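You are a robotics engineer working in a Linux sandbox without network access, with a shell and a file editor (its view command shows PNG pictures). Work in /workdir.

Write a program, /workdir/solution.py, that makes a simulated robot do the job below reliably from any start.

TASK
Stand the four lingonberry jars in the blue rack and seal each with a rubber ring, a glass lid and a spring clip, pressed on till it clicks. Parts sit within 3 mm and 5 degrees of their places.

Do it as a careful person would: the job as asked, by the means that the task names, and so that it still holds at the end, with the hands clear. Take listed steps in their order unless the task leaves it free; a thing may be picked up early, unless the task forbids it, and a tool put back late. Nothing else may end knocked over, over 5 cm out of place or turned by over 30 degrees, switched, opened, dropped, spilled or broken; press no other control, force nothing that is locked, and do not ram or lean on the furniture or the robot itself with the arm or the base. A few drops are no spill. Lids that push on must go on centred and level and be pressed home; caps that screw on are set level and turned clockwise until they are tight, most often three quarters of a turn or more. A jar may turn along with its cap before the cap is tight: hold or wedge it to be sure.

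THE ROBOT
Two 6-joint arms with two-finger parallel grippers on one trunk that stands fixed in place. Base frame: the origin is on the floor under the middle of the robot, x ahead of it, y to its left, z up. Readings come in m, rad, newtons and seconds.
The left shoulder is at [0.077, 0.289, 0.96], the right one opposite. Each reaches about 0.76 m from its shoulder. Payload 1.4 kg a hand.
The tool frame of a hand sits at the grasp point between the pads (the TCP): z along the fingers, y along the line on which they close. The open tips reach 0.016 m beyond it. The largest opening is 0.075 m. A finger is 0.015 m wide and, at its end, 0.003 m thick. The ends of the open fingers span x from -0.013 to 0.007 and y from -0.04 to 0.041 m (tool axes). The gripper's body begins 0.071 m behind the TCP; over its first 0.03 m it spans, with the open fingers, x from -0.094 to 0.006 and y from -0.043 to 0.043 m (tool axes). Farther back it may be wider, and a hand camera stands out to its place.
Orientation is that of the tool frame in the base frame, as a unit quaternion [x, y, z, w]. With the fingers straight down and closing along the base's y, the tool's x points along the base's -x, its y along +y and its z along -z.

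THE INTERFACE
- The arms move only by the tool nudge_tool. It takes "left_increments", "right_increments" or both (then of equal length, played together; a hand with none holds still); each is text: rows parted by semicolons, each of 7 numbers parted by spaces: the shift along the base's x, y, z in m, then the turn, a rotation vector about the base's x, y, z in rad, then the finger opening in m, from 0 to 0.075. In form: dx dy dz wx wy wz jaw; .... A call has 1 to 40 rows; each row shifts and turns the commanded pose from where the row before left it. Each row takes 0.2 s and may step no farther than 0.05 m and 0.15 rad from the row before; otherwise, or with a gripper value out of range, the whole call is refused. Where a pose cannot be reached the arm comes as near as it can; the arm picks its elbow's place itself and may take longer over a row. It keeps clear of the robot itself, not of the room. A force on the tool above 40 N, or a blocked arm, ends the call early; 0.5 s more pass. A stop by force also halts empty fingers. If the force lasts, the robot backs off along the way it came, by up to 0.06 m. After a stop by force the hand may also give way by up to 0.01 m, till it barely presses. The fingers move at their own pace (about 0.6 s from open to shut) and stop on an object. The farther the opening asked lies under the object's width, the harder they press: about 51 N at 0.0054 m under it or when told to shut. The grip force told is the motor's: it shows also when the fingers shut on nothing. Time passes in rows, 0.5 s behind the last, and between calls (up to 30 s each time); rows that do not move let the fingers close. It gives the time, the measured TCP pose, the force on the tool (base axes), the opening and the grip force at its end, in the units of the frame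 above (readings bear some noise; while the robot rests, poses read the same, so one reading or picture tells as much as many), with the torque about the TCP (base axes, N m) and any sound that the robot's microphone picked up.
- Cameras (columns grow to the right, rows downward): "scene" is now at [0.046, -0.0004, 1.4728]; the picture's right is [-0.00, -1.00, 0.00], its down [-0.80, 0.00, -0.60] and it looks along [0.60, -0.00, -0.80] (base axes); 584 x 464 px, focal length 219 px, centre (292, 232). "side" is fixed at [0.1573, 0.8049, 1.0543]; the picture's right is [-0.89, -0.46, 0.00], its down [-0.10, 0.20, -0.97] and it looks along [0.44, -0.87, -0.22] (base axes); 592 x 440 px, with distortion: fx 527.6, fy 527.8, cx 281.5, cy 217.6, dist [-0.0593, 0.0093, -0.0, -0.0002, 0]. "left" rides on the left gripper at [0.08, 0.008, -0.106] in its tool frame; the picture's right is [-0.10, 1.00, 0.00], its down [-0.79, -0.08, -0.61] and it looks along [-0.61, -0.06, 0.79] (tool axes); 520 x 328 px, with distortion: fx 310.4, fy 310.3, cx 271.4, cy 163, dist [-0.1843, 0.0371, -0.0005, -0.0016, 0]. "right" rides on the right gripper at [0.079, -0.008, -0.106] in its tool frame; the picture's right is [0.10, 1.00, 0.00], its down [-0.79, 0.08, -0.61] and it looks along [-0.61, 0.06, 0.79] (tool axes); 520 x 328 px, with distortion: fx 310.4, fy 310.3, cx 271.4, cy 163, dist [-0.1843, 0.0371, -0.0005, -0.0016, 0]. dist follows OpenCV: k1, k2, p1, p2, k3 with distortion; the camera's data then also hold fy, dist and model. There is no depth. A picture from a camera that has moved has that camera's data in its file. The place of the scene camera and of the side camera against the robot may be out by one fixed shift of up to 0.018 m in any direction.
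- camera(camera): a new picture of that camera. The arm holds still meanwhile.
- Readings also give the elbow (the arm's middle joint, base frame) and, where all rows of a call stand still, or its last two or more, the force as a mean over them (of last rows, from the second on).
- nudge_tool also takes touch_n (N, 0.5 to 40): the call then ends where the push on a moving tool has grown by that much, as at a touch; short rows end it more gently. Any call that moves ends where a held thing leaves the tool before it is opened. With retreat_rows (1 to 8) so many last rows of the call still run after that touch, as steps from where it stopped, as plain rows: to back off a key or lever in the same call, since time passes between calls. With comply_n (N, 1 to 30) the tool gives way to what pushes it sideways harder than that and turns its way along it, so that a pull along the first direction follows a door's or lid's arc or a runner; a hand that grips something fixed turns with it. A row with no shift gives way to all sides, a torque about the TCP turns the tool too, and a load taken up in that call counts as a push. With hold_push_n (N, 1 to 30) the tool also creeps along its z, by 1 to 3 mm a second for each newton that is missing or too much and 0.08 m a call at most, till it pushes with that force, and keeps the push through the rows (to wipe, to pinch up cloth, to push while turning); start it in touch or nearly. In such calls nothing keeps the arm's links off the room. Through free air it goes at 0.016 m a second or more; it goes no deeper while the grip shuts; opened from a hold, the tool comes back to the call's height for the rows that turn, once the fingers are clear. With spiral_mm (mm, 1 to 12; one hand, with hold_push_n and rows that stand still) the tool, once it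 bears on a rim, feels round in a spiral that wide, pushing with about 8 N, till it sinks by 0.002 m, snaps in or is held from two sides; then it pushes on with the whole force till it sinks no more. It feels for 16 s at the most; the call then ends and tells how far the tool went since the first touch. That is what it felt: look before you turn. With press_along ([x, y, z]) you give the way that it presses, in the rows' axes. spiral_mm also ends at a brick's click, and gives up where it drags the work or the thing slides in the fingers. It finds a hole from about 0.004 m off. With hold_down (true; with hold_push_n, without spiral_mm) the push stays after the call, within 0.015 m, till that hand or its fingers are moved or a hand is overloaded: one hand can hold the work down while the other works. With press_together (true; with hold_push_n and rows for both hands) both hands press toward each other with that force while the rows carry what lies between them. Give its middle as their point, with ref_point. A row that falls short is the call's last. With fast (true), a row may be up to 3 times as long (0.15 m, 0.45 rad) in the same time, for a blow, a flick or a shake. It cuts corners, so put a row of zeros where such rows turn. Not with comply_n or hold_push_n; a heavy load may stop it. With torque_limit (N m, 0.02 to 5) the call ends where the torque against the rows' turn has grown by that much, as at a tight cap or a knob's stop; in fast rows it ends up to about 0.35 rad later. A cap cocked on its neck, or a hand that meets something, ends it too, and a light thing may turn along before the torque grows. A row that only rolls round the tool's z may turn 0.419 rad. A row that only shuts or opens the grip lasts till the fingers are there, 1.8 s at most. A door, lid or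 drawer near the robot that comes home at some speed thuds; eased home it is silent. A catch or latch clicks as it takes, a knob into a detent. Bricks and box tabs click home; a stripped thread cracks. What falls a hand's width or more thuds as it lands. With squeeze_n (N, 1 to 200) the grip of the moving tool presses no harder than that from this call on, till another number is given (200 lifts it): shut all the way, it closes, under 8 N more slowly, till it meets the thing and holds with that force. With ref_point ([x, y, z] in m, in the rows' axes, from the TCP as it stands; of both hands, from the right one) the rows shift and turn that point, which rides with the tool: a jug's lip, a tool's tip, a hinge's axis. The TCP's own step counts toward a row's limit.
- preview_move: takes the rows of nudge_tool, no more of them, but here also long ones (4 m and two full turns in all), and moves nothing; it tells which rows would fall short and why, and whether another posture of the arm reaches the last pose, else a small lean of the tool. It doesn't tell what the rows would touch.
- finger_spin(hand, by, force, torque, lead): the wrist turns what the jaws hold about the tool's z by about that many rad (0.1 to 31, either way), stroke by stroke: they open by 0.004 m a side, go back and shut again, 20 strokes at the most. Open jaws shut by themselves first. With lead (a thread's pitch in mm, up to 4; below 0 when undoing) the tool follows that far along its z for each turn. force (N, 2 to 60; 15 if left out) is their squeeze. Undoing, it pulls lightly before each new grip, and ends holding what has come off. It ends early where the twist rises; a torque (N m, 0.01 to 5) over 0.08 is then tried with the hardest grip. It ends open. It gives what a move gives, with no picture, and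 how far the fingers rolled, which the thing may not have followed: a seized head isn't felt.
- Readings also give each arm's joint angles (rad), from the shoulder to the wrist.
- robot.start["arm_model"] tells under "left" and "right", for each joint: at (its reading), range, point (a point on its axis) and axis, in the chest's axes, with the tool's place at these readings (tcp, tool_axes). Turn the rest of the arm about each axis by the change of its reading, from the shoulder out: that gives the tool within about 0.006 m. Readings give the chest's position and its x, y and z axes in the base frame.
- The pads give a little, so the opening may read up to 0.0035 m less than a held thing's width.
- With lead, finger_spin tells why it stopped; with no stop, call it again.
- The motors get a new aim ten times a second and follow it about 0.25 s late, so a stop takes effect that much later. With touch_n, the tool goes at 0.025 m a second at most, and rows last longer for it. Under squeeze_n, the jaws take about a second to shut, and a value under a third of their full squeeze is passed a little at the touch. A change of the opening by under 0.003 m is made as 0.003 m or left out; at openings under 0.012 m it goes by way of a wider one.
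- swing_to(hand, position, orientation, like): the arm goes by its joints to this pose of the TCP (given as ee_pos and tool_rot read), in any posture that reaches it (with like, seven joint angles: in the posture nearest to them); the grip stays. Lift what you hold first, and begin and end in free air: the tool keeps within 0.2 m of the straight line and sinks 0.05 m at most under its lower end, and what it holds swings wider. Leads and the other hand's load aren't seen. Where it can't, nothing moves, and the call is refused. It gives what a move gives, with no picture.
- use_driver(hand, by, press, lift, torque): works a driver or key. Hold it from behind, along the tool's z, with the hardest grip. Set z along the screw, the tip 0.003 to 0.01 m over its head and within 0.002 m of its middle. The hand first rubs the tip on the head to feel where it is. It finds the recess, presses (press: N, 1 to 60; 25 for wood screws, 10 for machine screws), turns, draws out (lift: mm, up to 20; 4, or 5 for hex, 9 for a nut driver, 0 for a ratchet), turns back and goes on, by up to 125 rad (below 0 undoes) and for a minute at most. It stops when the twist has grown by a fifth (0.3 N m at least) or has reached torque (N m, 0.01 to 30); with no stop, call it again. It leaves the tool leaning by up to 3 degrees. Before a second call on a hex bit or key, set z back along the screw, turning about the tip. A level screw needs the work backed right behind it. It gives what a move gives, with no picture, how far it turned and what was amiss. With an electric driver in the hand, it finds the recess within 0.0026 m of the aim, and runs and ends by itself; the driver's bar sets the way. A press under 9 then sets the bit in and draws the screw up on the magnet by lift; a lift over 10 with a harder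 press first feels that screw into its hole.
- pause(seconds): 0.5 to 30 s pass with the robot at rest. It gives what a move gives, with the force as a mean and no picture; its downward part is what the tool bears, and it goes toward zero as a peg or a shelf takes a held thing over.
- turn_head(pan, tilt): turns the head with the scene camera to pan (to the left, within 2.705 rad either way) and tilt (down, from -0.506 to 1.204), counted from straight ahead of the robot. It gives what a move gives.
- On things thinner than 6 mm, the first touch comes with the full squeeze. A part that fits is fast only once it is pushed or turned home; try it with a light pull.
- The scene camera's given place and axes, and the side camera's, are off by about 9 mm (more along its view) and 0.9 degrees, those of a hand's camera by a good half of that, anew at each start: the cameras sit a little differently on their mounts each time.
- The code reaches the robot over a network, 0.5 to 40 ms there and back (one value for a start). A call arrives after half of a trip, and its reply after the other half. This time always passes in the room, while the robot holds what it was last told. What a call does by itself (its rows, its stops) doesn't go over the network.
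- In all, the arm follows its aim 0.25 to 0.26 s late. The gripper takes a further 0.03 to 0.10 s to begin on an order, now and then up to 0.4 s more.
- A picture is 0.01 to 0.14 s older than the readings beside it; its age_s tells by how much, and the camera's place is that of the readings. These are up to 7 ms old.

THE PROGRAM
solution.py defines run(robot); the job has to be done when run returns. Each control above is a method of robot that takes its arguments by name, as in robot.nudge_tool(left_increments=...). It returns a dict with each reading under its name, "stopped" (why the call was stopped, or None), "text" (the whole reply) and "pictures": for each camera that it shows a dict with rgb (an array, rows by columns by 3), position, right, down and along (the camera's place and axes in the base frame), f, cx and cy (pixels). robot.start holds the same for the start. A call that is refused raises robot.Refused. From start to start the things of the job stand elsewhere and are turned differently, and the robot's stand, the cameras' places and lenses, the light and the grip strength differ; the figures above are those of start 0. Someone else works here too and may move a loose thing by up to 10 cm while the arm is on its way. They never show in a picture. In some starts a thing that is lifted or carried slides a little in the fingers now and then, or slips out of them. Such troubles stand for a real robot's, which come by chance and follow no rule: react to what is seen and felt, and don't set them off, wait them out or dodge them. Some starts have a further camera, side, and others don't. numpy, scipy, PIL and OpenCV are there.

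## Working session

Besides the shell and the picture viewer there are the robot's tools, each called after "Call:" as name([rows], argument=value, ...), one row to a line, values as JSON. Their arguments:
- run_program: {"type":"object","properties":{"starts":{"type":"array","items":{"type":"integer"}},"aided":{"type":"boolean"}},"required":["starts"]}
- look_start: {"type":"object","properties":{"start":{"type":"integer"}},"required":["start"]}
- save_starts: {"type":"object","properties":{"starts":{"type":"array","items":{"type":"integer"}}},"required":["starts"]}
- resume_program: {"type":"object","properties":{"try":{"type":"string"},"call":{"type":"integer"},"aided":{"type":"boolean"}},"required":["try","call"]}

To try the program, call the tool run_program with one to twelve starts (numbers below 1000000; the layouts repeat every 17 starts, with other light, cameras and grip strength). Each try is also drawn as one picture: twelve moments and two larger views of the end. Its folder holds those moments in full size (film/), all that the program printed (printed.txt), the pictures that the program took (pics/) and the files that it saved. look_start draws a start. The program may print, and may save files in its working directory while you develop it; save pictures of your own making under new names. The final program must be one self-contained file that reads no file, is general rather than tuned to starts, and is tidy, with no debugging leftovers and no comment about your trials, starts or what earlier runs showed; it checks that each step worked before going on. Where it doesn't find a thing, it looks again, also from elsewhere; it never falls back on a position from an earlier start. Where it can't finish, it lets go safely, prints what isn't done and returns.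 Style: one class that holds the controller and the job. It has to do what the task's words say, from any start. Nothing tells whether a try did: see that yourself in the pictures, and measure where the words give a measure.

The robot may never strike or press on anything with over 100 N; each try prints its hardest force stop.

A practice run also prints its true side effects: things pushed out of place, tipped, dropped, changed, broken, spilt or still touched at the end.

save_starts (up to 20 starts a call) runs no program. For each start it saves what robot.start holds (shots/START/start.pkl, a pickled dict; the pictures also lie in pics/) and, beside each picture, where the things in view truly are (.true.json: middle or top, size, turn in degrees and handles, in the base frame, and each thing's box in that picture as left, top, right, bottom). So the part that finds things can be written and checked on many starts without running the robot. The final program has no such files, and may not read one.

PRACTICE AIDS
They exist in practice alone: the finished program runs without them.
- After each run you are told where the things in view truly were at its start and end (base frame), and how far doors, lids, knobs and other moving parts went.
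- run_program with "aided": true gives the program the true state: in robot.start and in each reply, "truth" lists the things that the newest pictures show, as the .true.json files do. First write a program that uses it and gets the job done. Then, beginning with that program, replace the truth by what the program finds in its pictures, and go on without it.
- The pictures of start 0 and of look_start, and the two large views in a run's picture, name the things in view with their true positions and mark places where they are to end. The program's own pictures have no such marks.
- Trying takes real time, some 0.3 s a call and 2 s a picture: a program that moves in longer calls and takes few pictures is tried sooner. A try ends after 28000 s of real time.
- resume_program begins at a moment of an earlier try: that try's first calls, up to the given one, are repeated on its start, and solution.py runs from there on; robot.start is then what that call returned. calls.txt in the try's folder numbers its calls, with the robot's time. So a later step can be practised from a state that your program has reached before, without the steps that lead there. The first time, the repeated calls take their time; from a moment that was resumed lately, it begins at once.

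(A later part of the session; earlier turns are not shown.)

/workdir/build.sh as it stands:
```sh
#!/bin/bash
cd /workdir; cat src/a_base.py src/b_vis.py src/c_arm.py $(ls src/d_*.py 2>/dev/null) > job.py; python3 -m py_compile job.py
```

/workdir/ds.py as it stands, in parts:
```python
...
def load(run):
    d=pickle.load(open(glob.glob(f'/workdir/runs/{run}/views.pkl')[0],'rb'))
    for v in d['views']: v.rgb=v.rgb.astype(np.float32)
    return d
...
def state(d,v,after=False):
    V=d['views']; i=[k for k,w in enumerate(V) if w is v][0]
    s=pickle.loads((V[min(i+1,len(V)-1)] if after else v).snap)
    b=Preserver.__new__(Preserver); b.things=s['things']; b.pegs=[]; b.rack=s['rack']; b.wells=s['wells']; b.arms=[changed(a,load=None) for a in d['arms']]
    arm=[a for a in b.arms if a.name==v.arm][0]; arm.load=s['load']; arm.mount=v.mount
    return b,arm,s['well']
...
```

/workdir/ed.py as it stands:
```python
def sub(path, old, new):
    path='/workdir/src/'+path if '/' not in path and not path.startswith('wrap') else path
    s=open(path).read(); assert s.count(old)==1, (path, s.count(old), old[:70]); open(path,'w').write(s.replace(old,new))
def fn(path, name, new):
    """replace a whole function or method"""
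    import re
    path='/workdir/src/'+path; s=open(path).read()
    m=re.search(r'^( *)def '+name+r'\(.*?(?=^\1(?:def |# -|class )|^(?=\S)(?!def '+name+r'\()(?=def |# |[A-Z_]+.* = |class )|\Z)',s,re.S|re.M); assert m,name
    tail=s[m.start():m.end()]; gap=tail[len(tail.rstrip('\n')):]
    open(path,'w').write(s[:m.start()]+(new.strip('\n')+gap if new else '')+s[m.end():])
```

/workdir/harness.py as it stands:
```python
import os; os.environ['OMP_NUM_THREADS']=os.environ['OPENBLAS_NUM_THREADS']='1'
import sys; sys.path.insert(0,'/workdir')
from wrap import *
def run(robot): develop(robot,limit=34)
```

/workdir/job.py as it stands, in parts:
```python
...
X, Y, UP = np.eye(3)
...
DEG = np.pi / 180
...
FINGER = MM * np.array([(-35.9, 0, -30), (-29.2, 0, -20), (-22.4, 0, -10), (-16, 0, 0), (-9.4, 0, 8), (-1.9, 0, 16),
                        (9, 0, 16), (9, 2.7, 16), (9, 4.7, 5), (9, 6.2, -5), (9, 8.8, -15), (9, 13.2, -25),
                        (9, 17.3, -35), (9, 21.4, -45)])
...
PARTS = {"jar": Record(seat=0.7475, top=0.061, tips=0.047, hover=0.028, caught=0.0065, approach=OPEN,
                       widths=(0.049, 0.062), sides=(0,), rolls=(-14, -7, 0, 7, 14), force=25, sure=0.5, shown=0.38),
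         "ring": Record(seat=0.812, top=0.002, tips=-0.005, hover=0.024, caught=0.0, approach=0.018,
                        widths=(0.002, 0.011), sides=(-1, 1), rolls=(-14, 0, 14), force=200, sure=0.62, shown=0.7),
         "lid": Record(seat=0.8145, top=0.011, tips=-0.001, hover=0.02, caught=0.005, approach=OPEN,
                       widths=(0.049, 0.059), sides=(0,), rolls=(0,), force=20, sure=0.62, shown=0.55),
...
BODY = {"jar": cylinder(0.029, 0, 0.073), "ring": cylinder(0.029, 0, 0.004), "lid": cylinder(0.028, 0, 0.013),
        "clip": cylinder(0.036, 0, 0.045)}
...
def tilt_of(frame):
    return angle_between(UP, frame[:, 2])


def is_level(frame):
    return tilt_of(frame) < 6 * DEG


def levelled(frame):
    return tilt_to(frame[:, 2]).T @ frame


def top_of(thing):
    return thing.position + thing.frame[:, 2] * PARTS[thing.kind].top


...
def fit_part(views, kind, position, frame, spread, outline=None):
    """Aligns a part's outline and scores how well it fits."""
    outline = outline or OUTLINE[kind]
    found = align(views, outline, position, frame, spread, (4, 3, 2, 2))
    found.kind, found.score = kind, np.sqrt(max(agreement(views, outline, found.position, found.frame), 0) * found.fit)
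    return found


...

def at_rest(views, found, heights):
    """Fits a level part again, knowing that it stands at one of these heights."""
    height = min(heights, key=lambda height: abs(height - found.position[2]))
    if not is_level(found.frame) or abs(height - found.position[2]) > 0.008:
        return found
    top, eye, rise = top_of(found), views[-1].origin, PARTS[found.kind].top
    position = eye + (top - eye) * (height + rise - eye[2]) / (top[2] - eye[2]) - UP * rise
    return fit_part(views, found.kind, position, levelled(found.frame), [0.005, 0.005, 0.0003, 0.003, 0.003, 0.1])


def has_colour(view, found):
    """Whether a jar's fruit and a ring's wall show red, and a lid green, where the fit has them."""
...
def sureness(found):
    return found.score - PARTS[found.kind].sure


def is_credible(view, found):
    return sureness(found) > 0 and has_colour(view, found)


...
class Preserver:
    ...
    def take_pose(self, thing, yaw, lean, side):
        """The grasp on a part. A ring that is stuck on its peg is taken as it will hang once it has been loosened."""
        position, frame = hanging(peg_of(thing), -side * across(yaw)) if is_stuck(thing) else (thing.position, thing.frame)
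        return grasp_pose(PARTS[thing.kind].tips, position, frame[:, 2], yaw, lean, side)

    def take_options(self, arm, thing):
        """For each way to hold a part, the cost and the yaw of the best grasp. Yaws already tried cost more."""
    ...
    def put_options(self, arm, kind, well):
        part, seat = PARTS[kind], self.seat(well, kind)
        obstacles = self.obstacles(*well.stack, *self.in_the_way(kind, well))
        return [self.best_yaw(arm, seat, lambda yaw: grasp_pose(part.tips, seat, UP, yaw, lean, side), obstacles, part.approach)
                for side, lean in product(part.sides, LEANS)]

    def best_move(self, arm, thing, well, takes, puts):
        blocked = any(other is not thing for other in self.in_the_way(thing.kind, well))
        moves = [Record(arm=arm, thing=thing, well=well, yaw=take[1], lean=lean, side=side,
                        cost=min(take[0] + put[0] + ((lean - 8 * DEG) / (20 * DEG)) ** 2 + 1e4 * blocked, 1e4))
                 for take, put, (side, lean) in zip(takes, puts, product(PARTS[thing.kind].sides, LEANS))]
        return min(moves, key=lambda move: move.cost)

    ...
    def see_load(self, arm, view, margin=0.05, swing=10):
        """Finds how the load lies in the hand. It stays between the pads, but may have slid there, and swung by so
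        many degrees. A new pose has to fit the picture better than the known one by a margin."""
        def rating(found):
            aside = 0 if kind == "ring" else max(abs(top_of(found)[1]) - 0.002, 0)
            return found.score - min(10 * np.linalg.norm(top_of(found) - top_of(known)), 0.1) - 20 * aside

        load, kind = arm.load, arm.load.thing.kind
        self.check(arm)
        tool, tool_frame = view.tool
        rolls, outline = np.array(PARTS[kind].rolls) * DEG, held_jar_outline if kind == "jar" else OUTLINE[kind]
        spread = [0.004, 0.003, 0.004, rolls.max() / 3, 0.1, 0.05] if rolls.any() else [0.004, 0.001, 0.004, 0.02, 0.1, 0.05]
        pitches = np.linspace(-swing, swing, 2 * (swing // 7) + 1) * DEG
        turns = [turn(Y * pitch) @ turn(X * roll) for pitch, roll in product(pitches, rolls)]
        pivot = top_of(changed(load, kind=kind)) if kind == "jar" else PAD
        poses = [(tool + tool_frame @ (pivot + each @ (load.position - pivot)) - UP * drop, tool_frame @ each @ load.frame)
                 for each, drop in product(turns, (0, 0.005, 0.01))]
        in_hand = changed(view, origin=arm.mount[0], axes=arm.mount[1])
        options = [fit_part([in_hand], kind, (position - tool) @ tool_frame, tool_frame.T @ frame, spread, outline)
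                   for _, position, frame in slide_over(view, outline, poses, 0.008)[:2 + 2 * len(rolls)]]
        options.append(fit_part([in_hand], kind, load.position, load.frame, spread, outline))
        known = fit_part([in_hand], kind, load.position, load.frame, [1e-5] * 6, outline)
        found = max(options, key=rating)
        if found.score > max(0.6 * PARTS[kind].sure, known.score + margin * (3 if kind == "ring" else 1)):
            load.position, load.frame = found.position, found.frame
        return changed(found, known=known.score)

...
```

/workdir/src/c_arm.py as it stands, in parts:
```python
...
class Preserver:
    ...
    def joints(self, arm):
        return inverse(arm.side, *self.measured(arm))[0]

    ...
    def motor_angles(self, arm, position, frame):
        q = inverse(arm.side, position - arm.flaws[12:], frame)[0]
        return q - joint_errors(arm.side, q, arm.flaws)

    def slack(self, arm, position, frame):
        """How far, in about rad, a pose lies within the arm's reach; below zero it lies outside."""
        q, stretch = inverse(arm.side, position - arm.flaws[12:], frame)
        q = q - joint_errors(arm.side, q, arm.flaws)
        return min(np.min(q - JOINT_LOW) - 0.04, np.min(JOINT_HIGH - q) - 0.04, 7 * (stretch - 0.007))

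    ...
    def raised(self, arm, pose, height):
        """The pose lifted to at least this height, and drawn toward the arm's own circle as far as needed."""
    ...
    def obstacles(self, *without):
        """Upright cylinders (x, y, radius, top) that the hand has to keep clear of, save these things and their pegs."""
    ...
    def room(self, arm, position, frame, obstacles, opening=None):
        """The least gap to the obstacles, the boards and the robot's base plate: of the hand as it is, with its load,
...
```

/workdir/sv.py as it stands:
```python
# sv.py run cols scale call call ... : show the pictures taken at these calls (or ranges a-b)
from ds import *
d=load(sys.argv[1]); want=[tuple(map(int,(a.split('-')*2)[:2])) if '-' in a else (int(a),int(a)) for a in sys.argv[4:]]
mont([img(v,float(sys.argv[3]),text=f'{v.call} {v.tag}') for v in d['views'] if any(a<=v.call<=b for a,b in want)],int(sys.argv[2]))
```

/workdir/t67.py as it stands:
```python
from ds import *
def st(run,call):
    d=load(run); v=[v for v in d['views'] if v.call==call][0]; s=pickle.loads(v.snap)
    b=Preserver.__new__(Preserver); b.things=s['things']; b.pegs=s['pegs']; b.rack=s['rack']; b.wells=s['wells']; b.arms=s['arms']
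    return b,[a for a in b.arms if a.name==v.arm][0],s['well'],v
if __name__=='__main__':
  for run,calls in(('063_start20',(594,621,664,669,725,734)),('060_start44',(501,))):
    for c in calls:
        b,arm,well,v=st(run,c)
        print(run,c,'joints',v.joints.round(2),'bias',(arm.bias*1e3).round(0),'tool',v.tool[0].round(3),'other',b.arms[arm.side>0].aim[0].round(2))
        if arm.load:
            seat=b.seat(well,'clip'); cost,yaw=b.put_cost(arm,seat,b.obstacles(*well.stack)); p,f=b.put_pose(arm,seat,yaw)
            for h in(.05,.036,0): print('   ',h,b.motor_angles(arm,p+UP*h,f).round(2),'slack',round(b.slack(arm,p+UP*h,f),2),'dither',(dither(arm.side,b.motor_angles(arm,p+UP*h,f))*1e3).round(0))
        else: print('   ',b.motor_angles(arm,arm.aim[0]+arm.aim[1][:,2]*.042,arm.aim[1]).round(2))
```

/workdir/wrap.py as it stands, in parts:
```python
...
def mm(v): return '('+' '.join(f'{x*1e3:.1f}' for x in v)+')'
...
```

```bash
cd /workdir && cat > /tmp/e2.py <<'E'
import sys; sys.path.insert(0,'/workdir')
from ed import *
fn('b_vis.py','at_rest','''def at_rest(views, found, heights):
    """Fits a level part again, knowing that it stands at one of these heights. Rounded edges make a part look a little
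    smaller, and so lower, than it is."""
    seen_at = found.position[2] + (0.0035 if found.kind == "lid" else 0.0012)
    height = min(heights, key=lambda height: abs(height - seen_at))
    if not is_level(found.frame) or abs(height - seen_at) > 0.008:
        return found
    top, eye, rise = top_of(found), views[-1].origin, PARTS[found.kind].top
    position = eye + (top - eye) * (height + rise - eye[2]) / (top[2] - eye[2]) - UP * rise
    return fit_part(views, found.kind, position, levelled(found.frame), [0.005, 0.005, 0.0003, 0.003, 0.003, 0.1])
''')
sub('b_vis.py','''    return sureness(found) > 0 and has_colour(view, found)''','''    return sureness(found) > 0 and has_colour(view, found) and (found.kind != "clip" or tilt_of(found.frame) < 24 * DEG)''')
sub('d_take.py','''            return found.score - min(10 * np.linalg.norm(top_of(found) - top_of(known)), 0.1) - 20 * aside
''','''            beyond = max(found.position[2] + found.frame[2, 2] * BODY[kind][:, 2].max() - FINGER[5, 2], 0)
            return found.score - min(10 * np.linalg.norm(top_of(found) - top_of(known)), 0.1) - 20 * (aside + beyond)
''')
sub('d_take.py','''product(turns, (0, 0.005, 0.01))]''','''product(turns, (-0.006, 0, 0.005, 0.01))]''')
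E
python3 /tmp/e2.py && ./build.sh && grep -n "def at_rest" -A14 job.py | head -30; cat > t73.py <<'E'
from ds import *
d=load('063_start23')
for c in (455,484,519):
    v=[v for v in d['views'] if v.call==c][0]; b,arm,w=state(d,v); b.reading={arm.name+'_gripper_width':.055}
    f=Preserver.see_load(b,arm,v,0,10); print(c,mm(arm.load.position),f.score,f.known,np.arctan2(-f.frame[0,2],-f.frame[2,2])/DEG)
E
python3 t73.py; cat t66.py | head -40
```

```text
752:def at_rest(views, found, heights):
753-    """Fits a level part again, knowing that it stands at one of these heights. Rounded edges make a part look a little
754-    smaller, and so lower, than it is."""
755-    seen_at = found.position[2] + (0.0035 if found.kind == "lid" else 0.0012)
756-    height = min(heights, key=lambda height: abs(height - seen_at))
757-    if not is_level(found.frame) or abs(height - seen_at) > 0.008:
758-        return found
759-    top, eye, rise = top_of(found), views[-1].origin, PARTS[found.kind].top
760-    position = eye + (top - eye) * (height + rise - eye[2]) / (top[2] - eye[2]) - UP * rise
761-    return fit_part(views, found.kind, position, levelled(found.frame), [0.005, 0.005, 0.0003, 0.003, 0.003, 0.1])
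762-
763-
764-def has_colour(view, found):
765-    """Whether a jar's fruit and a ring's wall show red, and a lid green, where the fit has them."""
766-    def red(points, percentile):
455 (11.1 -0.3 17.2) 0.8993717672446104 0.40283276019312925 4.390419355341746
484 (15.9 -0.4 16.3) 0.7505139248281419 0.3992546137785261 20.413460132382955
519 (1.5 0.0 22.3) 0.8184581451571117 0.2372455062468747 8.086017093337771
from ds import *
from multiprocessing import Pool
D=[o for o in pickle.load(open('held.pkl','rb')) if not o.lying and o.view.tag=='held']
def f(o):
    v=o.view; v.rgb=v.rgb.astype(np.float32); b=Preserver.__new__(Preserver); b.check=lambda *a:None
    arm=Record(load=changed(o.load),mount=v.mount); p0=np.arctan2(-o.load.frame[0,2],-o.load.frame[2,2])/DEG
    r=b.see_load(arm,v,0,np.arange(-42,43,7)*DEG); l=arm.load
    return f"{o.run} {v.call} true {o.tilt} est {tl(v.tool[1]@l.frame)} pitch {p0:.0f}->{np.arctan2(-l.frame[0,2],-l.frame[2,2])/DEG:.0f} roll {l.frame[1,2]/DEG:.0f} sc {r.score:.2f}/{r.known:.2f}",r.score,abs(o.tilt-tilt_of(v.tool[1]@l.frame)/DEG)
if __name__=='__main__':
    t=time.time()
    with Pool(2) as p: R=p.map(f,D)
    print(len(R),time.time()-t,np.percentile([r[1] for r in R],[0,5,10,25,50,75]).round(2))
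    for s,sc,e in R:
        if sc<.64 or e>4: print(s,'<<<' if e>4 else '')
```

```bash
cd /workdir && sed -i 's/np.arange(-42,43,7)\*DEG)/42)/' t66.py && python3 t66.py 2>&1 | tail -20; cp harness.py solution.py
```

```text
98 40.15617108345032 [0.55 0.67 0.69 0.73 0.76 0.78]
049_start24 496 true 2 est 2.0 pitch 46->46 roll 0 sc 0.60/0.59 
053_start43 146 true 18 est 9.3 pitch 30->37 roll 2 sc 0.68/0.35 <<<
060_start44 238 true 177 est 8.0 pitch 30->23 roll 0 sc 0.55/0.33 <<<
060_start44 797 true 164 est 20.7 pitch 44->52 roll -0 sc 0.56/0.30 <<<
```

Call:
run_program(starts=[20,23,101,102,103,104], aided=true)

```text
start 20: the program ran to its end; ended at 1155 s after 711 calls; force stops 0; side effects: none; picture: runs/067_start20/film.png
truly, at the start (base frame, m): preserving rack middle [0.401, 0.039, 0.759], turned -87.0 degrees; lingonberry jar middle [0.522, 0.457, 0.776], turned -79.0 degrees; rubber ring middle [0.465, 0.237, 0.767], turned -84.0 degrees; glass lid middle [0.497, 0.327, 0.756], turned 147.0 degrees; lingonberry jar middle [0.451, -0.343, 0.786], turned -88.0 degrees; rubber ring middle [0.444, -0.143, 0.767], turned -88.0 degrees; glass lid middle [0.564, -0.249, 0.746], turned 128.0 degrees; lingonberry jar middle [0.29, 0.437, 0.786], turned 92.0 degrees; rubber ring middle [0.296, 0.22, 0.767], turned -84.0 degrees; glass lid middle [0.382, 0.455, 0.756], turned -149.0 degrees; lingonberry jar middle [0.256, -0.455, 0.768], turned -6.0 degrees; rubber ring middle [0.274, -0.149, 0.767], turned -88.0 degrees; glass lid middle [0.357, -0.362, 0.756], turned 104.0 degrees; spring clip middle [0.387, 0.229, 0.772], turned -84.0 degrees; spring clip middle [0.367, -0.197, 0.772], turned 7.0 degrees; spring clip middle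 [0.307, 0.334, 0.772], turned 87.0 degrees
truly, at the end (base frame, m): preserving rack middle [0.401, 0.039, 0.759], turned -87.0 degrees; lingonberry jar middle [0.455, -0.007, 0.784], turned -122.0 degrees; rubber ring middle [0.449, 0.092, 0.813], turned -100.0 degrees; glass lid middle [0.449, 0.092, 0.821], turned 113.0 degrees; lingonberry jar middle [0.355, -0.013, 0.784], turned -38.0 degrees; rubber ring middle [0.355, -0.013, 0.813], turned -68.0 degrees; glass lid middle [0.455, -0.006, 0.821], turned 158.0 degrees; lingonberry jar middle [0.45, 0.092, 0.784], turned -2.0 degrees; rubber ring middle [0.35, 0.087, 0.813], turned -88.0 degrees; glass lid middle [0.35, 0.087, 0.821], turned 146.0 degrees; lingonberry jar middle [0.35, 0.087, 0.784], turned 61.0 degrees; rubber ring middle [0.455, -0.007, 0.813], turned -77.0 degrees; glass lid middle [0.356, -0.013, 0.821], turned 160.0 degrees; spring clip middle [0.356, 0.085, 0.826], turned -109.0 degrees; spring clip middle [0.455, 0.0, 0.826], turned -2.0 degrees; spring clip middle [0.447, 0.098, 0.826], turned 19.0 degrees

start 23: the program ran to its end; ended at 1237 s after 721 calls; force stops 0; side effects: none; picture: runs/067_start23/film.png
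truly, at the start (base frame, m): preserving rack middle [0.425, -0.11, 0.759], turned 82.0 degrees; lingonberry jar middle [0.602, 0.298, 0.776], turned -112.0 degrees; rubber ring middle [0.504, 0.114, 0.767], turned -84.0 degrees; glass lid middle [0.517, 0.202, 0.756], turned 169.0 degrees; lingonberry jar middle [0.494, -0.5, 0.786], turned -90.0 degrees; rubber ring middle [0.492, -0.3, 0.767], turned -90.0 degrees; glass lid middle [0.407, -0.402, 0.756], turned 53.0 degrees; lingonberry jar middle [0.314, 0.296, 0.786], turned -84.0 degrees; rubber ring middle [0.335, 0.097, 0.767], turned -84.0 degrees; glass lid middle [0.399, 0.304, 0.756], turned -84.0 degrees; lingonberry jar middle [0.28, -0.615, 0.768], turned -6.0 degrees; rubber ring middle [0.322, -0.302, 0.767], turned -90.0 degrees; glass lid middle [0.409, -0.501, 0.756], turned -90.0 degrees; spring clip middle [0.426, 0.106, 0.772], turned -84.0 degrees; spring clip middle [0.596, -0.445, 0.762], turned -85.0 degrees; spring clip middle [0.328, 0.202, 0.772], turned -34.0 degrees
truly, at the end (base frame, m): preserving rack middle [0.425, -0.11, 0.759], turned 82.0 degrees; lingonberry jar middle [0.368, -0.153, 0.784], turned -168.0 degrees; rubber ring middle [0.382, -0.054, 0.813], turned -122.0 degrees; glass lid middle [0.368, -0.154, 0.821], turned 141.0 degrees; lingonberry jar middle [0.482, -0.068, 0.784], turned -35.0 degrees; rubber ring middle [0.368, -0.153, 0.813], turned -72.0 degrees; glass lid middle [0.467, -0.166, 0.821], turned 102.0 degrees; lingonberry jar middle [0.382, -0.054, 0.784], turned 164.0 degrees; rubber ring middle [0.482, -0.067, 0.813], turned -137.0 degrees; glass lid middle [0.383, -0.054, 0.821], turned -132.0 degrees; lingonberry jar middle [0.468, -0.166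, 0.784], turned 117.0 degrees; rubber ring middle [0.468, -0.166, 0.813], turned -32.0 degrees; glass lid middle [0.483, -0.067, 0.821], turned -46.0 degrees; spring clip middle [0.489, -0.069, 0.826], turned -104.0 degrees; spring clip middle [0.374, -0.15, 0.826], turned -57.0 degrees; spring clip middle [0.387, -0.05, 0.826], turned -45.0 degrees

start 101: the program ran to its end; ended at 1187 s after 706 calls; force stops 0; side effects: none; picture: runs/067_start101/film.png
truly, at the start (base frame, m): preserving rack middle [0.428, -0.056, 0.759], turned -94.0 degrees; lingonberry jar middle [0.504, 0.357, 0.786], turned 86.0 degrees; rubber ring middle [0.51, 0.13, 0.767], turned -90.0 degrees; glass lid middle [0.586, 0.226, 0.746], turned 31.0 degrees; lingonberry jar middle [0.51, -0.45, 0.786], turned -90.0 degrees; rubber ring middle [0.51, -0.25, 0.767], turned -90.0 degrees; glass lid middle [0.558, -0.341, 0.756], turned 165.0 degrees; lingonberry jar middle [0.477, 0.224, 0.786], turned -122.0 degrees; rubber ring middle [0.34, 0.13, 0.767], turned -90.0 degrees; glass lid middle [0.299, 0.357, 0.755], turned -39.0 degrees; lingonberry jar middle [0.371, -0.561, 0.768], turned 170.0 degrees; rubber ring middle [0.34, -0.25, 0.767], turned -90.0 degrees; glass lid middle [0.62, -0.433, 0.746], turned -84.0 degrees; spring clip middle [0.434, 0.114, 0.772], turned -99.0 degrees; spring clip middle [0.431, -0.247, 0.772], turned -65.0 degrees; spring clip middle [0.341, 0.223, 0.772], turned -88.0 degrees
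truly, at the end (base frame, m): preserving rack middle [0.428, -0.056, 0.759], turned -94.0 degrees; lingonberry jar middle [0.382, -0.004, 0.784], turned 37.0 degrees; rubber ring middle [0.381, -0.004, 0.813], turned -52.0 degrees; glass lid middle [0.376, -0.104, 0.821], turned -28.0 degrees; lingonberry jar middle [0.376, -0.104, 0.784], turned -38.0 degrees; rubber ring middle [0.473, -0.11, 0.813], turned -130.0 degrees; glass lid middle [0.481, -0.009, 0.821], turned -153.0 degrees; lingonberry jar middle [0.48, -0.01, 0.784], turned -147.0 degrees; rubber ring middle [0.48, -0.01, 0.813], turned -76.0 degrees; glass lid middle [0.382, -0.004, 0.821], turned -19.0 degrees; lingonberry jar middle [0.474, -0.109, 0.784], turned -100.0 degrees; rubber ring middle [0.375, -0.104, 0.813], turned -64.0 degrees; glass lid middle [0.475, -0.109, 0.821], turned -60.0 degrees; spring clip middle [0.487, -0.012, 0.826], turned -110.0 degrees; spring clip middle [0.479, -0.105, 0.826], turned -50.0 degrees; spring clip middle [0.388, -0.006, 0.826], turned -115.0 degrees

start 102: the program ran to its end; ended at 1048 s after 628 calls; force stops 0; side effects: none; picture: runs/067_start102/film.png
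truly, at the start (base frame, m): preserving rack middle [0.513, -0.068, 0.759], turned -87.0 degrees; lingonberry jar middle [0.678, 0.33, 0.768], turned 80.0 degrees; rubber ring middle [0.56, 0.13, 0.767], turned -90.0 degrees; glass lid middle [0.64, 0.208, 0.746], turned -118.0 degrees; lingonberry jar middle [0.636, -0.449, 0.776], turned 135.0 degrees; rubber ring middle [0.551, -0.249, 0.767], turned -87.0 degrees; glass lid middle [0.578, -0.322, 0.756], turned 74.0 degrees; lingonberry jar middle [0.392, 0.347, 0.786], turned -90.0 degrees; rubber ring middle [0.39, 0.13, 0.767], turned -90.0 degrees; glass lid middle [0.475, 0.33, 0.756], turned -90.0 degrees; lingonberry jar middle [0.393, -0.459, 0.786], turned -87.0 degrees; rubber ring middle [0.381, -0.259, 0.767], turned -87.0 degrees; glass lid middle [0.478, -0.454, 0.756], turned -87.0 degrees; spring clip middle [0.468, 0.217, 0.772], turned 122.0 degrees; spring clip middle [0.472, -0.251, 0.772], turned -62.0 degrees; spring clip middle [0.359, 0.205, 0.77], turned -115.0 degrees
truly, at the end (base frame, m): preserving rack middle [0.513, -0.068, 0.759], turned -87.0 degrees; lingonberry jar middle [0.559, -0.015, 0.784], turned -13.0 degrees; rubber ring middle [0.461, -0.021, 0.813], turned -86.0 degrees; glass lid middle [0.56, -0.015, 0.821], turned -113.0 degrees; lingonberry jar middle [0.567, -0.116, 0.784], turned 171.0 degrees; rubber ring middle [0.567, -0.116, 0.813], turned -48.0 degrees; glass lid middle [0.465, -0.121, 0.821], turned 115.0 degrees; lingonberry jar middle [0.461, -0.021, 0.784], turned -136.0 degrees; rubber ring middle [0.56, -0.015, 0.813], turned -114.0 degrees; glass lid middle [0.461, -0.021, 0.821], turned -118.0 degrees; lingonberry jar middle [0.465, -0.121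, 0.784], turned -36.0 degrees; rubber ring middle [0.465, -0.121, 0.813], turned -47.0 degrees; glass lid middle [0.567, -0.116, 0.821], turned -62.0 degrees; spring clip middle [0.455, -0.022, 0.826], turned 93.0 degrees; spring clip middle [0.571, -0.111, 0.826], turned -46.0 degrees; spring clip middle [0.563, -0.021, 0.826], turned -145.0 degrees

start 103: the program ran to its end; ended at 991 s after 608 calls; force stops 0; side effects: none; picture: runs/067_start103/film.png
truly, at the start (base frame, m): preserving rack middle [0.395, -0.014, 0.759], turned -100.0 degrees; lingonberry jar middle [0.47, 0.406, 0.786], turned -69.0 degrees; rubber ring middle [0.46, 0.18, 0.767], turned -90.0 degrees; glass lid middle [0.499, 0.248, 0.756], turned 28.0 degrees; lingonberry jar middle [0.476, -0.397, 0.786], turned 101.0 degrees; rubber ring middle [0.46, -0.2, 0.767], turned -90.0 degrees; glass lid middle [0.496, -0.264, 0.756], turned 50.0 degrees; lingonberry jar middle [0.353, 0.49, 0.768], turned 1.0 degrees; rubber ring middle [0.29, 0.18, 0.767], turned -90.0 degrees; glass lid middle [0.361, 0.161, 0.756], turned 85.0 degrees; lingonberry jar middle [0.272, -0.379, 0.786], turned 162.0 degrees; rubber ring middle [0.29, -0.2, 0.767], turned -90.0 degrees; glass lid middle [0.375, -0.4, 0.756], turned -90.0 degrees; spring clip middle [0.4, 0.286, 0.772], turned 87.0 degrees; spring clip middle [0.381, -0.197, 0.772], turned -65.0 degrees; spring clip middle [0.283, 0.302, 0.772], turned -13.0 degrees
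truly, at the end (base frame, m): preserving rack middle [0.395, -0.014, 0.759], turned -100.0 degrees; lingonberry jar middle [0.354, 0.044, 0.784], turned -125.0 degrees; rubber ring middle [0.454, 0.026, 0.813], turned -86.0 degrees; glass lid middle [0.454, 0.025, 0.821], turned -29.0 degrees; lingonberry jar middle [0.337, -0.054, 0.784], turned 158.0 degrees; rubber ring middle [0.435, -0.071, 0.813], turned -80.0 degrees; glass lid middle [0.435, -0.071, 0.821], turned 106.0 degrees; lingonberry jar middle [0.454, 0.025, 0.784], turned -63.0 degrees; rubber ring middle [0.355, 0.044, 0.813], turned -91.0 degrees; glass lid middle [0.355, 0.043, 0.821], turned 68.0 degrees; lingonberry jar middle [0.435, -0.071, 0.784], turned -99.0 degrees; rubber ring middle [0.337, -0.054, 0.813], turned -84.0 degrees; glass lid middle [0.336, -0.053, 0.821], turned -29.0 degrees; spring clip middle [0.448, 0.029, 0.826], turned 53.0 degrees; spring clip middle [0.338, -0.047, 0.826], turned -12.0 degrees; spring clip middle [0.354, 0.051, 0.826], turned 4.0 degrees

start 104: the program ran to its end; ended at 1033 s after 619 calls; force stops 0; side effects: none; picture: runs/067_start104/film.png
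truly, at the start (base frame, m): preserving rack middle [0.43, 0.096, 0.759], turned -98.0 degrees; lingonberry jar middle [0.557, 0.508, 0.786], turned -81.0 degrees; rubber ring middle [0.553, 0.289, 0.767], turned -93.0 degrees; glass lid middle [0.539, 0.41, 0.756], turned 178.0 degrees; lingonberry jar middle [0.573, -0.301, 0.786], turned -111.0 degrees; rubber ring middle [0.56, -0.1, 0.767], turned -90.0 degrees; glass lid middle [0.619, -0.207, 0.753], turned 161.0 degrees; lingonberry jar middle [0.358, 0.506, 0.786], turned 0.0 degrees; rubber ring middle [0.383, 0.298, 0.767], turned -93.0 degrees; glass lid middle [0.479, 0.493, 0.756], turned -93.0 degrees; lingonberry jar middle [0.384, -0.411, 0.768], turned -173.0 degrees; rubber ring middle [0.39, -0.1, 0.767], turned -90.0 degrees; glass lid middle [0.475, -0.3, 0.756], turned -90.0 degrees; spring clip middle [0.474, 0.293, 0.772], turned -93.0 degrees; spring clip middle [0.439, -0.212, 0.772], turned 176.0 degrees; spring clip middle [0.354, 0.42, 0.77], turned -73.0 degrees
truly, at the end (base frame, m): preserving rack middle [0.43, 0.096, 0.759], turned -98.0 degrees; lingonberry jar middle [0.487, 0.14, 0.784], turned -113.0 degrees; rubber ring middle [0.473, 0.04, 0.813], turned -122.0 degrees; glass lid middle [0.488, 0.14, 0.821], turned 157.0 degrees; lingonberry jar middle [0.473, 0.04, 0.784], turned -68.0 degrees; rubber ring middle [0.374, 0.053, 0.813], turned -94.0 degrees; glass lid middle [0.474, 0.039, 0.821], turned 178.0 degrees; lingonberry jar middle [0.388, 0.152, 0.784], turned -61.0 degrees; rubber ring middle [0.487, 0.14, 0.813], turned -94.0 degrees; glass lid middle [0.388, 0.152, 0.821], turned -144.0 degrees; lingonberry jar middle [0.374, 0.054, 0.784], turned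 37.0 degrees; rubber ring middle [0.389, 0.152, 0.813], turned -75.0 degrees; glass lid middle [0.374, 0.053, 0.821], turned -11.0 degrees; spring clip middle [0.394, 0.149, 0.826], turned -117.0 degrees; spring clip middle [0.378, 0.048, 0.826], turned -150.0 degrees; spring clip middle [0.493, 0.136, 0.826], turned -119.0 degrees
```

```bash
cd /workdir; cat lq.sh; for s in 20 23 101 102 103 104; do echo "--- $s"; ./lq.sh 067_start$s | cut -c1-170; done
```

```text
#!/bin/bash
# lq.sh run... : only what went other than smoothly
for r in "$@"; do echo "== $r"; awk '/=== step/{h=$0; sub(/plan [0-9.]*s /,"",h); sub(/=== step/,"#",h); split(substr($1,2),a," "); if(n&&a[1]-n>60)print "   (slow: " a[1]-n " calls) " p; n=a[1]; p=h; shown=0; if(/None$/)print h; next}
/stops so far: [0-9]*.\]/{next}
/left the tool|heard: snap/ && !/thud/{next}
/TROUBLE|NOT SEEN|stacks|real|Error|LIMIT|  !|lower False|again None|EXAMINE [a-z]* (crooked|missing)|rack None|jar None/{if(!shown&&!/stacks|real/){print h; shown=1}; print}' runs/$r/out.txt | cut -c1-150; done
--- 20
== 067_start20
[71 118s] # 2 jar known 3 left [0.498 0.475 0.741] tilt 2.2 cost 0.7 lean 15 yaw 7 side 0
[92 161s]  lower False load off seat (8.5 -6.7 14.6)
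[178 316s] # 6 ring known 4 right [ 0.434 -0.14   0.766] tilt 2.6 cost 0.0 lean 10 yaw 23 side -1
[276 460s]  EXAMINE ring crooked tilt 8.0 0.97 (0.2 -2.7 2.7) truth (0.818, 8, '(0.0 -1.0)')
   (slow: 110 calls) [178 316s] # 6 ring known 4 right [ 0.434 -0.14   0.766] tilt 2.6 cost 0.0 lean 10 yaw 23 side -1
[288 482s] # 7 ring known 3 left [ 0.266 -0.151  0.766] tilt 2.9 cost 0.1 lean 15 yaw -65 side -1
[334 557s]  EXAMINE ring crooked tilt 10.0 0.89 (3.4 -7.2 7.3) truth (0.819, 12, '(3.0 -2.0)')
[482 786s] # 11 lid known 3 left [0.367 0.474 0.739] tilt 9.9 cost 0.0 lean 10 yaw 44 side 0
[506 824s]  EXAMINE lid crooked tilt 17.6 0.72 (-1.1 -4.9 -5.3) truth (0.821, 0, '(0.0 0.0)')
[570 931s] # 14 clip known 4 right [ 0.36  -0.197  0.746] tilt 2.3 cost 0.2 lean 15 yaw 19 side 0
[573 937s]  NOT SEEN [ 0.3596 -0.1971  0.7465] tilt 2.3 score 0.69 ([0.347, -0.154, 0.772], 0)
[576 940s]  NOT SEEN [ 0.3596 -0.1971  0.7465] tilt 2.3 score 0.69 ([0.347, -0.154, 0.772], 0)
[579 943s] TROUBLE the clip is not where it was
[711 1155s] stacks [4, 4, 4, 4]
[711 1155s] real 1515
--- 23
== 067_start23
[133 255s] # 3 jar known 2 left [0.305 0.295 0.75 ] tilt 1.1 cost 0.4 lean 10 yaw -31 side 0
[136 262s]  NOT SEEN [0.3046 0.2955 0.7503] tilt 1.1 score 0.68 ([0.324, 0.256, 0.786], 0)
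[139 266s]  NOT SEEN [0.3046 0.2955 0.7503] tilt 1.1 score 0.68 ([0.324, 0.256, 0.786], 0)
[142 269s] TROUBLE the jar is not where it was
[144 274s]   ! left ['left hand out of reach, approached as far as the arm can: row 3 (row 3: joint 4 at its end (1 is at the should']
[283 516s] # 8 ring known 3 right [ 0.306 -0.308  0.766] tilt 3.0 cost 0.4 lean 10 yaw -32 side -1
[321 577s]  EXAMINE ring crooked tilt 10.7 0.91 (3.9 -0.3 2.4) truth (0.818, 11, '(2.0 1.0)')
[395 694s] # 10 ring known 1 left [0.493 0.113 0.766] tilt 3.0 cost 0.0 lean 10 yaw -23 side 1
[456 790s]  EXAMINE ring crooked tilt 9.5 0.93 (-2.5 0.9 3.8) truth (0.818, 10, '(0.0 2.0)')
   (slow: 75 calls) [395 694s] # 10 ring known 1 left [0.493 0.113 0.766] tilt 3.0 cost 0.0 lean 10 yaw -23 side 1
[521 899s] # 13 lid known 2 right [ 0.397 -0.514  0.741] tilt 4.2 cost 0.0 lean 10 yaw -32 side 0
[544 944s]  lower False load off seat (2.3 0.5 5.1)
[721 1237s] stacks [4, 4, 4, 4]
[721 1237s] real 1604
--- 101
== 067_start101
[154 272s] # 5 jar known 2 right [ 0.363 -0.559  0.738] tilt 0.4 cost 0.3 lean 10 yaw -41 side 0
[162 287s] TROUBLE the jar is not in the hand
   (slow: 70 calls) [196 348s] # 7 ring known 4 right [0.332 0.135 0.766] tilt 1.9 cost 0.2 lean 15 yaw 73 side -1
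   (slow: 64 calls) [266 460s] # 8 ring known 3 right [ 0.496 -0.259  0.766] tilt 2.4 cost 0.0 lean 10 yaw 5 side -1
[370 623s] # 10 ring known 1 left [0.503 0.134 0.766] tilt 1.5 cost 0.0 lean 10 yaw -21 side 1
[436 732s] TROUBLE the ring doesn't come off its seat
   (slow: 68 calls) [370 623s] # 10 ring known 1 left [0.503 0.134 0.766] tilt 1.5 cost 0.0 lean 10 yaw -21 side 1
[706 1187s] stacks [4, 4, 4, 4]
[706 1187s] real 1480
--- 102
== 067_start102
[165 298s] # 5 jar known 1 left [0.406 0.341 0.747] tilt 0.9 cost 2.3 lean 35 yaw 7 side 0
[184 331s]  rack None
   (slow: 76 calls) [191 344s] # 6 ring known 4 left [0.56  0.123 0.766] tilt 1.9 cost 0.4 lean 20 yaw -19 side 1
[628 1048s] stacks [4, 4, 4, 4]
[628 1048s] real 1407
--- 103
== 067_start103
[144 250s] # 5 jar known 1 left [0.349 0.49  0.742] tilt 0.6 cost 0.3 lean 10 yaw 33 side 0
[165 290s]  lower False load off seat (4.6 -2.2 13.7)
[233 394s] # 7 ring known 3 left [0.277 0.185 0.766] tilt 2.1 cost 0.1 lean 5 yaw -43 side -1
[275 458s]  EXAMINE ring crooked tilt 8.5 0.93 (0.4 -0.8 3.3) truth (0.817, 9, '(1.0 -1.0)')
[533 871s] # 16 clip known 2 right [ 0.361 -0.205  0.742] tilt 1.9 cost 0.0 lean 10 yaw 17 side 0
[537 880s]  NOT SEEN [ 0.3609 -0.2052  0.7416] tilt 1.9 score 0.68 ([0.344, -0.255, 0.772], 0)
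[540 883s]  NOT SEEN [ 0.3609 -0.2052  0.7416] tilt 1.9 score 0.68 ([0.344, -0.255, 0.772], 0)
[543 886s] TROUBLE the clip is not where it was
[545 890s]   ! right ['right hand out of reach, approached as far as the arm can: row 3 (row 3: joint 4 at its end (1 is at the shoul']
[608 991s] stacks [4, 4, 4, 4]
[608 991s] real 1319
--- 104
== 067_start104
[75 127s] # 2 jar known 3 left [0.541 0.51  0.752] tilt 0.8 cost 0.8 lean 20 yaw 9 side 0
[99 175s]  lower False load off seat (3.2 -1.6 12.7)
[225 389s] # 7 ring known 3 left [0.533 0.296 0.766] tilt 1.4 cost 0.4 lean 20 yaw -1 side 1
[266 455s]  EXAMINE ring crooked tilt 9.8 0.95 (4.9 -0.4 3.0) truth (0.818, 10, '(1.0 -1.0)')
[320 542s] # 9 ring known 1 left [ 0.378 -0.102  0.766] tilt 3.2 cost 0.1 lean 10 yaw -22 side -1
[359 605s]  EXAMINE ring crooked tilt 10.3 0.97 (0.9 0.7 3.0) truth (0.818, 10, '(-1.0 1.0)')
[452 765s] # 13 lid known 1 right [ 0.608 -0.202  0.737] tilt 16.7 cost 3.6 lean 40 yaw -5 side 0
[462 784s] TROUBLE the arm doesn't get to where it is sent
[619 1033s] stacks [4, 4, 4, 4]
[619 1033s] real 1375
```

```bash
cd /workdir && awk -F'[][ ]' '($2>=452 && $2<=500)' runs/067_start104/out.txt | cut -c1-200; echo; awk -F'[][ ]' '($2>=154 && $2<=196)' runs/067_start101/out.txt | cut -c1-200; echo;  awk -F'[][ ]' '($2>=370 && $2<=470)' runs/067_start101/out.txt | cut -c1-200
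```

```text
[452 765s]  jar ('(-0.5 -4.7 -0.1)', 0.46)
[452 765s]  EXAMINE lid seated tilt 0.1 0.77 (-0.7 -3.4 4.4) truth (0.821, 0, '(0.0 0.0)')
[452 765s] === step 13 lid known 1 plan 0.3s right [ 0.608 -0.202  0.737] tilt 16.7 cost 3.6 lean 40 yaw -5 side 0
[455 771s]  seen [ 0.6088 -0.2025  0.7436] tilt 14.2 score 0.85 ([0.619, -0.208, 0.753], 14)
[458 776s]  seen [ 0.609  -0.2058  0.7439] tilt 14.0 score 0.84 ([0.619, -0.208, 0.753], 14)
[462 784s] TROUBLE the arm doesn't get to where it is sent
[465 787s] === step 14 lid known 1 plan 0.3s right [ 0.609 -0.206  0.744] tilt 14.0 cost 3.9 lean 40 yaw 25 side 0
[468 792s]  seen [ 0.6087 -0.2048  0.7432] tilt 14.1 score 0.87 ([0.619, -0.208, 0.753], 14)
[470 795s]  again (1.0 0.6 0.0)
[471 798s]  in err (-0.7 0.5 3.0)
[475 802s]  load (11.6 0.3 19.0) d (2.7 0.3 0.6) pitch 39.3 roll -1.3 score 0.60/0.19 w 0.0552
[478 807s]  load (11.6 0.3 19.0) d (0.4 -0.4 -0.9) pitch 39.4 roll -0.8 score 0.59/0.56 w 0.0552
[478 807s]  jar ('(0.3 1.7 -1.6)', 0.69)
[481 811s]  load (10.0 0.9 22.0) d (-1.7 0.6 3.0) pitch 37.4 roll -1.7 score 0.58/0.49 w 0.0552
[481 811s]  jar ('(0.7 -0.1 -0.4)', 0.56)
[483 816s]  lower True load off seat (1.8 1.3 0.4)
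[488 821s]  jar ('(-1.4 -1.9 -0.1)', 0.56)
[488 821s]  EXAMINE lid seated tilt 0.0 0.77 (-0.6 -1.2 -0.1) truth (0.821, 0, '(1.0 0.0)')
[488 821s] === step 15 clip known 4 plan 1.0s right [ 0.428 -0.202  0.743] tilt 2.7 cost 0.0 lean 10 yaw 15 side 0
[491 827s]  seen [ 0.4288 -0.2051  0.7496] tilt 0.1 score 0.70 ([0.44, -0.212, 0.772], 0)
[493 830s]  again (-0.2 0.5 0.0)
[494 834s]  in err (1.6 -0.8 1.3)
[499 840s]  load (10.9 0.1 47.8) d (-0.0 0.1 0.3) pitch 9.8 roll -0.6 score 0.77/0.73 w 0.0142

[154 272s]  SET DOWN jar [ 0.363 -0.559  0.738] tilt 0.4 lean 17 calls 11
[154 272s] === step 5 jar known 2 plan 0.2s right [ 0.363 -0.559  0.738] tilt 0.4 cost 0.3 lean 10 yaw -41 side 0
[157 276s]  seen [ 0.3605 -0.5573  0.7395] tilt 0.5 score 0.75 ([0.373, -0.557, 0.776], 0)
[159 280s]  again (1.5 -0.6 0.0)
[160 283s]  in err (-0.1 -0.5 1.6)
[162 287s]   ! right ['stopped in row 2 (right hand): the held thing left the tool; the commanded pose is now the measured one']
[162 287s] TROUBLE the jar is not in the hand
[165 290s] === step 6 jar known 2 plan 0.3s right [ 0.362 -0.558  0.74 ] tilt 0.5 cost 0.6 lean 10 yaw 4 side 0
[168 295s]  seen [ 0.3536 -0.5552  0.7392] tilt 0.3 score 0.73 ([0.367, -0.552, 0.776], 0)
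[171 302s]  seen [ 0.3575 -0.5513  0.7393] tilt 0.4 score 0.73 ([0.367, -0.552, 0.776], 0)
[174 309s]  seen [ 0.3534 -0.5554  0.7395] tilt 0.4 score 0.73 ([0.367, -0.552, 0.776], 0)
[177 316s]  again (3.6 2.1 0.0)
[179 321s]  in err (0.6 -0.9 1.4)
[183 324s]  load (13.2 -0.6 66.2) d (-0.2 -0.6 1.9) pitch 9.4 roll 0.6 score 0.77/0.57 w 0.0574
[186 332s]  load (13.2 -0.6 66.2) d (0.0 -0.1 -0.1) pitch 9.4 roll 0.7 score 0.63/0.64 w 0.0574
[186 332s]  rack ('(-0.7 -3.1 -1.0)', 0.85, 111)
[189 336s]  load (13.2 -0.6 66.2) d (0.1 0.0 0.0) pitch 9.5 roll 0.6 score 0.64/0.65 w 0.0574
[189 336s]  rack ('(0.4 2.7 0.1)', 0.89, 47)
[191 342s]  lower True load off seat (0.6 0.7 0.1)
[196 348s]  jar ('(0.1 -0.2 0.2)', 0.72)
[196 348s]  EXAMINE jar seated tilt 0.0 0.73 (0.0 0.0 0.1) truth (0.784, 0, '(0.0 0.0)')
[196 348s] === step 7 ring known 4 plan 2.6s right [0.332 0.135 0.766] tilt 1.9 cost 0.2 lean 15 yaw 73 side -1

[370 623s]  EXAMINE ring seated tilt 0.5 0.91 (0.1 -0.5 -2.1) truth (0.813, 0, '(0.0 0.0)')
[370 623s] === step 10 ring known 1 plan 0.6s left [0.503 0.134 0.766] tilt 1.5 cost 0.0 lean 10 yaw -21 side 1
[374 633s]  seen [0.5112 0.1328 0.7652] tilt 0.2 score 0.75 ([0.513, 0.132, 0.768], 0)
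[376 640s]  in err (0.4 0.2 -0.2)
[378 642s]  pinch 0.0568 1.7
[386 653s]  seen [0.5119 0.1336 0.7651] tilt 0.3 score 0.88 ([0.513, 0.133, 0.767], 0)
[389 658s]  seen [0.5103 0.1318 0.765 ] tilt 0.2 score 0.90 ([0.513, 0.133, 0.767], 0)
[391 664s]  in err (1.9 0.9 1.4)
[395 669s]  pinch 0.0568 3.6
[396 671s]   ! left ['stopped in row 5 (left hand): the held thing left the tool; the commanded pose is now the measured one']
[398 673s]   ! left ['stopped in row 4 (left hand): the held thing left the tool; the commanded pose is now the measured one']
[405 682s]  seen [0.5114 0.1322 0.7651] tilt 0.3 score 0.91 ([0.513, 0.133, 0.767], 0)
[408 686s]  seen [0.5117 0.1336 0.7649] tilt 0.2 score 0.93 ([0.513, 0.133, 0.767], 0)
[410 693s]  in err (-0.4 0.0 3.2)
[412 695s]  pinch 0.0568 0.9
[420 706s]  seen [0.5116 0.1323 0.7651] tilt 0.3 score 0.88 ([0.514, 0.133, 0.767], 0)
[423 711s]  seen [0.5117 0.1339 0.765 ] tilt 0.2 score 0.89 ([0.514, 0.133, 0.767], 0)
[426 720s]  in err (1.9 -0.1 3.4)
[428 722s]  pinch 0.0568 1.6
[436 732s]  seen [0.5132 0.1341 0.7652] tilt 0.3 score 0.91 ([0.514, 0.133, 0.767], 0)
[436 732s] TROUBLE the ring doesn't come off its seat
[438 735s] === step 11 ring known 1 plan 0.6s left [0.513 0.134 0.765] tilt 0.3 cost 0.3 lean 10 yaw -65 side 1
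[441 741s]  seen [0.5147 0.1345 0.7651] tilt 0.3 score 0.90 ([0.514, 0.133, 0.767], 0)
[443 748s]  in err (1.6 0.6 1.9)
[445 750s]  pinch 0.0568 3.6
[446 752s]   ! left ['stopped in row 6 (left hand): the held thing left the tool; the commanded pose is now the measured one']
[454 763s]  seen [0.5083 0.1333 0.7608] tilt 31.2 score 0.98 ([0.506, 0.131, 0.766], 31)
[456 766s]  again (-0.4 -1.3 0.0)
[457 770s]  in err (2.5 -0.7 5.0)
[461 772s]  load (4.0 -25.4 19.2) d (-4.0 2.3 -2.0) pitch 16.2 roll -7.4 score 0.92/0.15 w 0.0061
[464 778s]  load (4.0 -25.4 19.2) d (0.5 0.5 -1.4) pitch 16.0 roll -7.0 score 0.85/0.85 w 0.0061
[464 778s]  jar ('(0.9 -1.4 0.8)', 0.71)
[467 782s]  load (4.0 -25.4 19.2) d (0.4 0.5 -1.4) pitch 16.3 roll -6.2 score 0.65/0.54 w 0.0061
[467 782s]  jar ('(1.4 -1.1 0.3)', 0.67)
[470 789s]  lower True load off seat (-0.5 -0.2 12.8)
```

```bash
cd /workdir && cat > t74.py <<'E'
from t67 import *
b,arm,well,v=st('067_start104',458)
for t in b.things:
    if not t.well: print(t.kind,t.position.round(3),tl(t.frame))
lid=[t for t in b.things if t.kind=='lid' and not t.well][0]
print('bias',(arm.bias*1e3).round(),v.joints.round(2))
m=b.best_move(arm,lid,well,b.take_options(arm,lid),b.put_options(arm,'lid',well)); print(m.yaw/DEG,m.lean/DEG,m.cost)
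p,f=b.take_pose(lid,m.yaw,m.lean,m.side)
for d in(0,.03,.045):
    o=b.raised(arm,(p-f[:,2]*d,f),0)[0]; print(d,o.round(3),b.motor_angles(arm,o,f).round(2),round(b.slack(arm,o,f),3),round(b.room(arm,o,f,b.obstacles(lid),OPEN),4))
    H=o+HAND@f.T; print(H[H[:,2].argsort()[:4]].round(3))
print([(t['name'],t['centre']) for t in v.truth])
E
python3 t74.py; python3 sv.py 067_start104 3 1.0 455-475
```

```text
clip [0.336 0.419 0.744] 9.7
clip [0.453 0.296 0.747] 1.6
lid [ 0.609 -0.202  0.744] 14.2
clip [ 0.34  -0.193  0.742] 8.8
clip [ 0.428 -0.202  0.743] 2.7
bias [  2.  -9.  16. -10. -13.   7.] [ 0.1   0.9   1.18  0.6   1.35 -0.23]
25.076415891567173 40.0 3.056264558715782
0 [ 0.61  -0.204  0.761] [ 0.12  1.12  1.    0.56  1.36 -0.21] 0.214 0.0265
[[ 0.492 -0.285  0.796]
 [ 0.483 -0.265  0.798]
 [ 0.474 -0.246  0.8  ]
 [ 0.509 -0.279  0.805]]
0.03 [ 0.598 -0.212  0.788] [ 0.11  1.02  1.09  0.58  1.36 -0.23] 0.279 0.0373
[[ 0.481 -0.293  0.823]
 [ 0.472 -0.274  0.825]
 [ 0.463 -0.254  0.827]
 [ 0.498 -0.287  0.832]]
0.045 [ 0.593 -0.216  0.801] [ 0.1   0.97  1.12  0.59  1.35 -0.23] 0.306 0.0484
[[ 0.476 -0.298  0.836]
 [ 0.467 -0.278  0.838]
 [ 0.457 -0.258  0.84 ]
 [ 0.492 -0.291  0.845]]
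[('preserving rack', [0.43, 0.096, 0.759]), ('lingonberry jar', [0.487, 0.139, 0.784]), ('rubber ring', [0.474, 0.04, 0.813]), ('glass lid', [0.488, 0.139, 0.821]), ('lingonberry jar', [0.474, 0.04, 0.784]), ('rubber ring', [0.375, 0.054, 0.813]), ('glass lid', [0.619, -0.208, 0.753]), ('lingonberry jar', [0.388, 0.152, 0.784]), ('rubber ring', [0.487, 0.139, 0.813]), ('glass lid', [0.389, 0.152, 0.821]), ('lingonberry jar', [0.375, 0.054, 0.784]), ('rubber ring', [0.389, 0.152, 0.813]), ('glass lid', [0.375, 0.054, 0.821]), ('spring clip', [0.477, 0.293, 0.772]), ('spring clip', [0.44, -0.212, 0.772]), ('spring clip', [0.354, 0.419, 0.77])]
```

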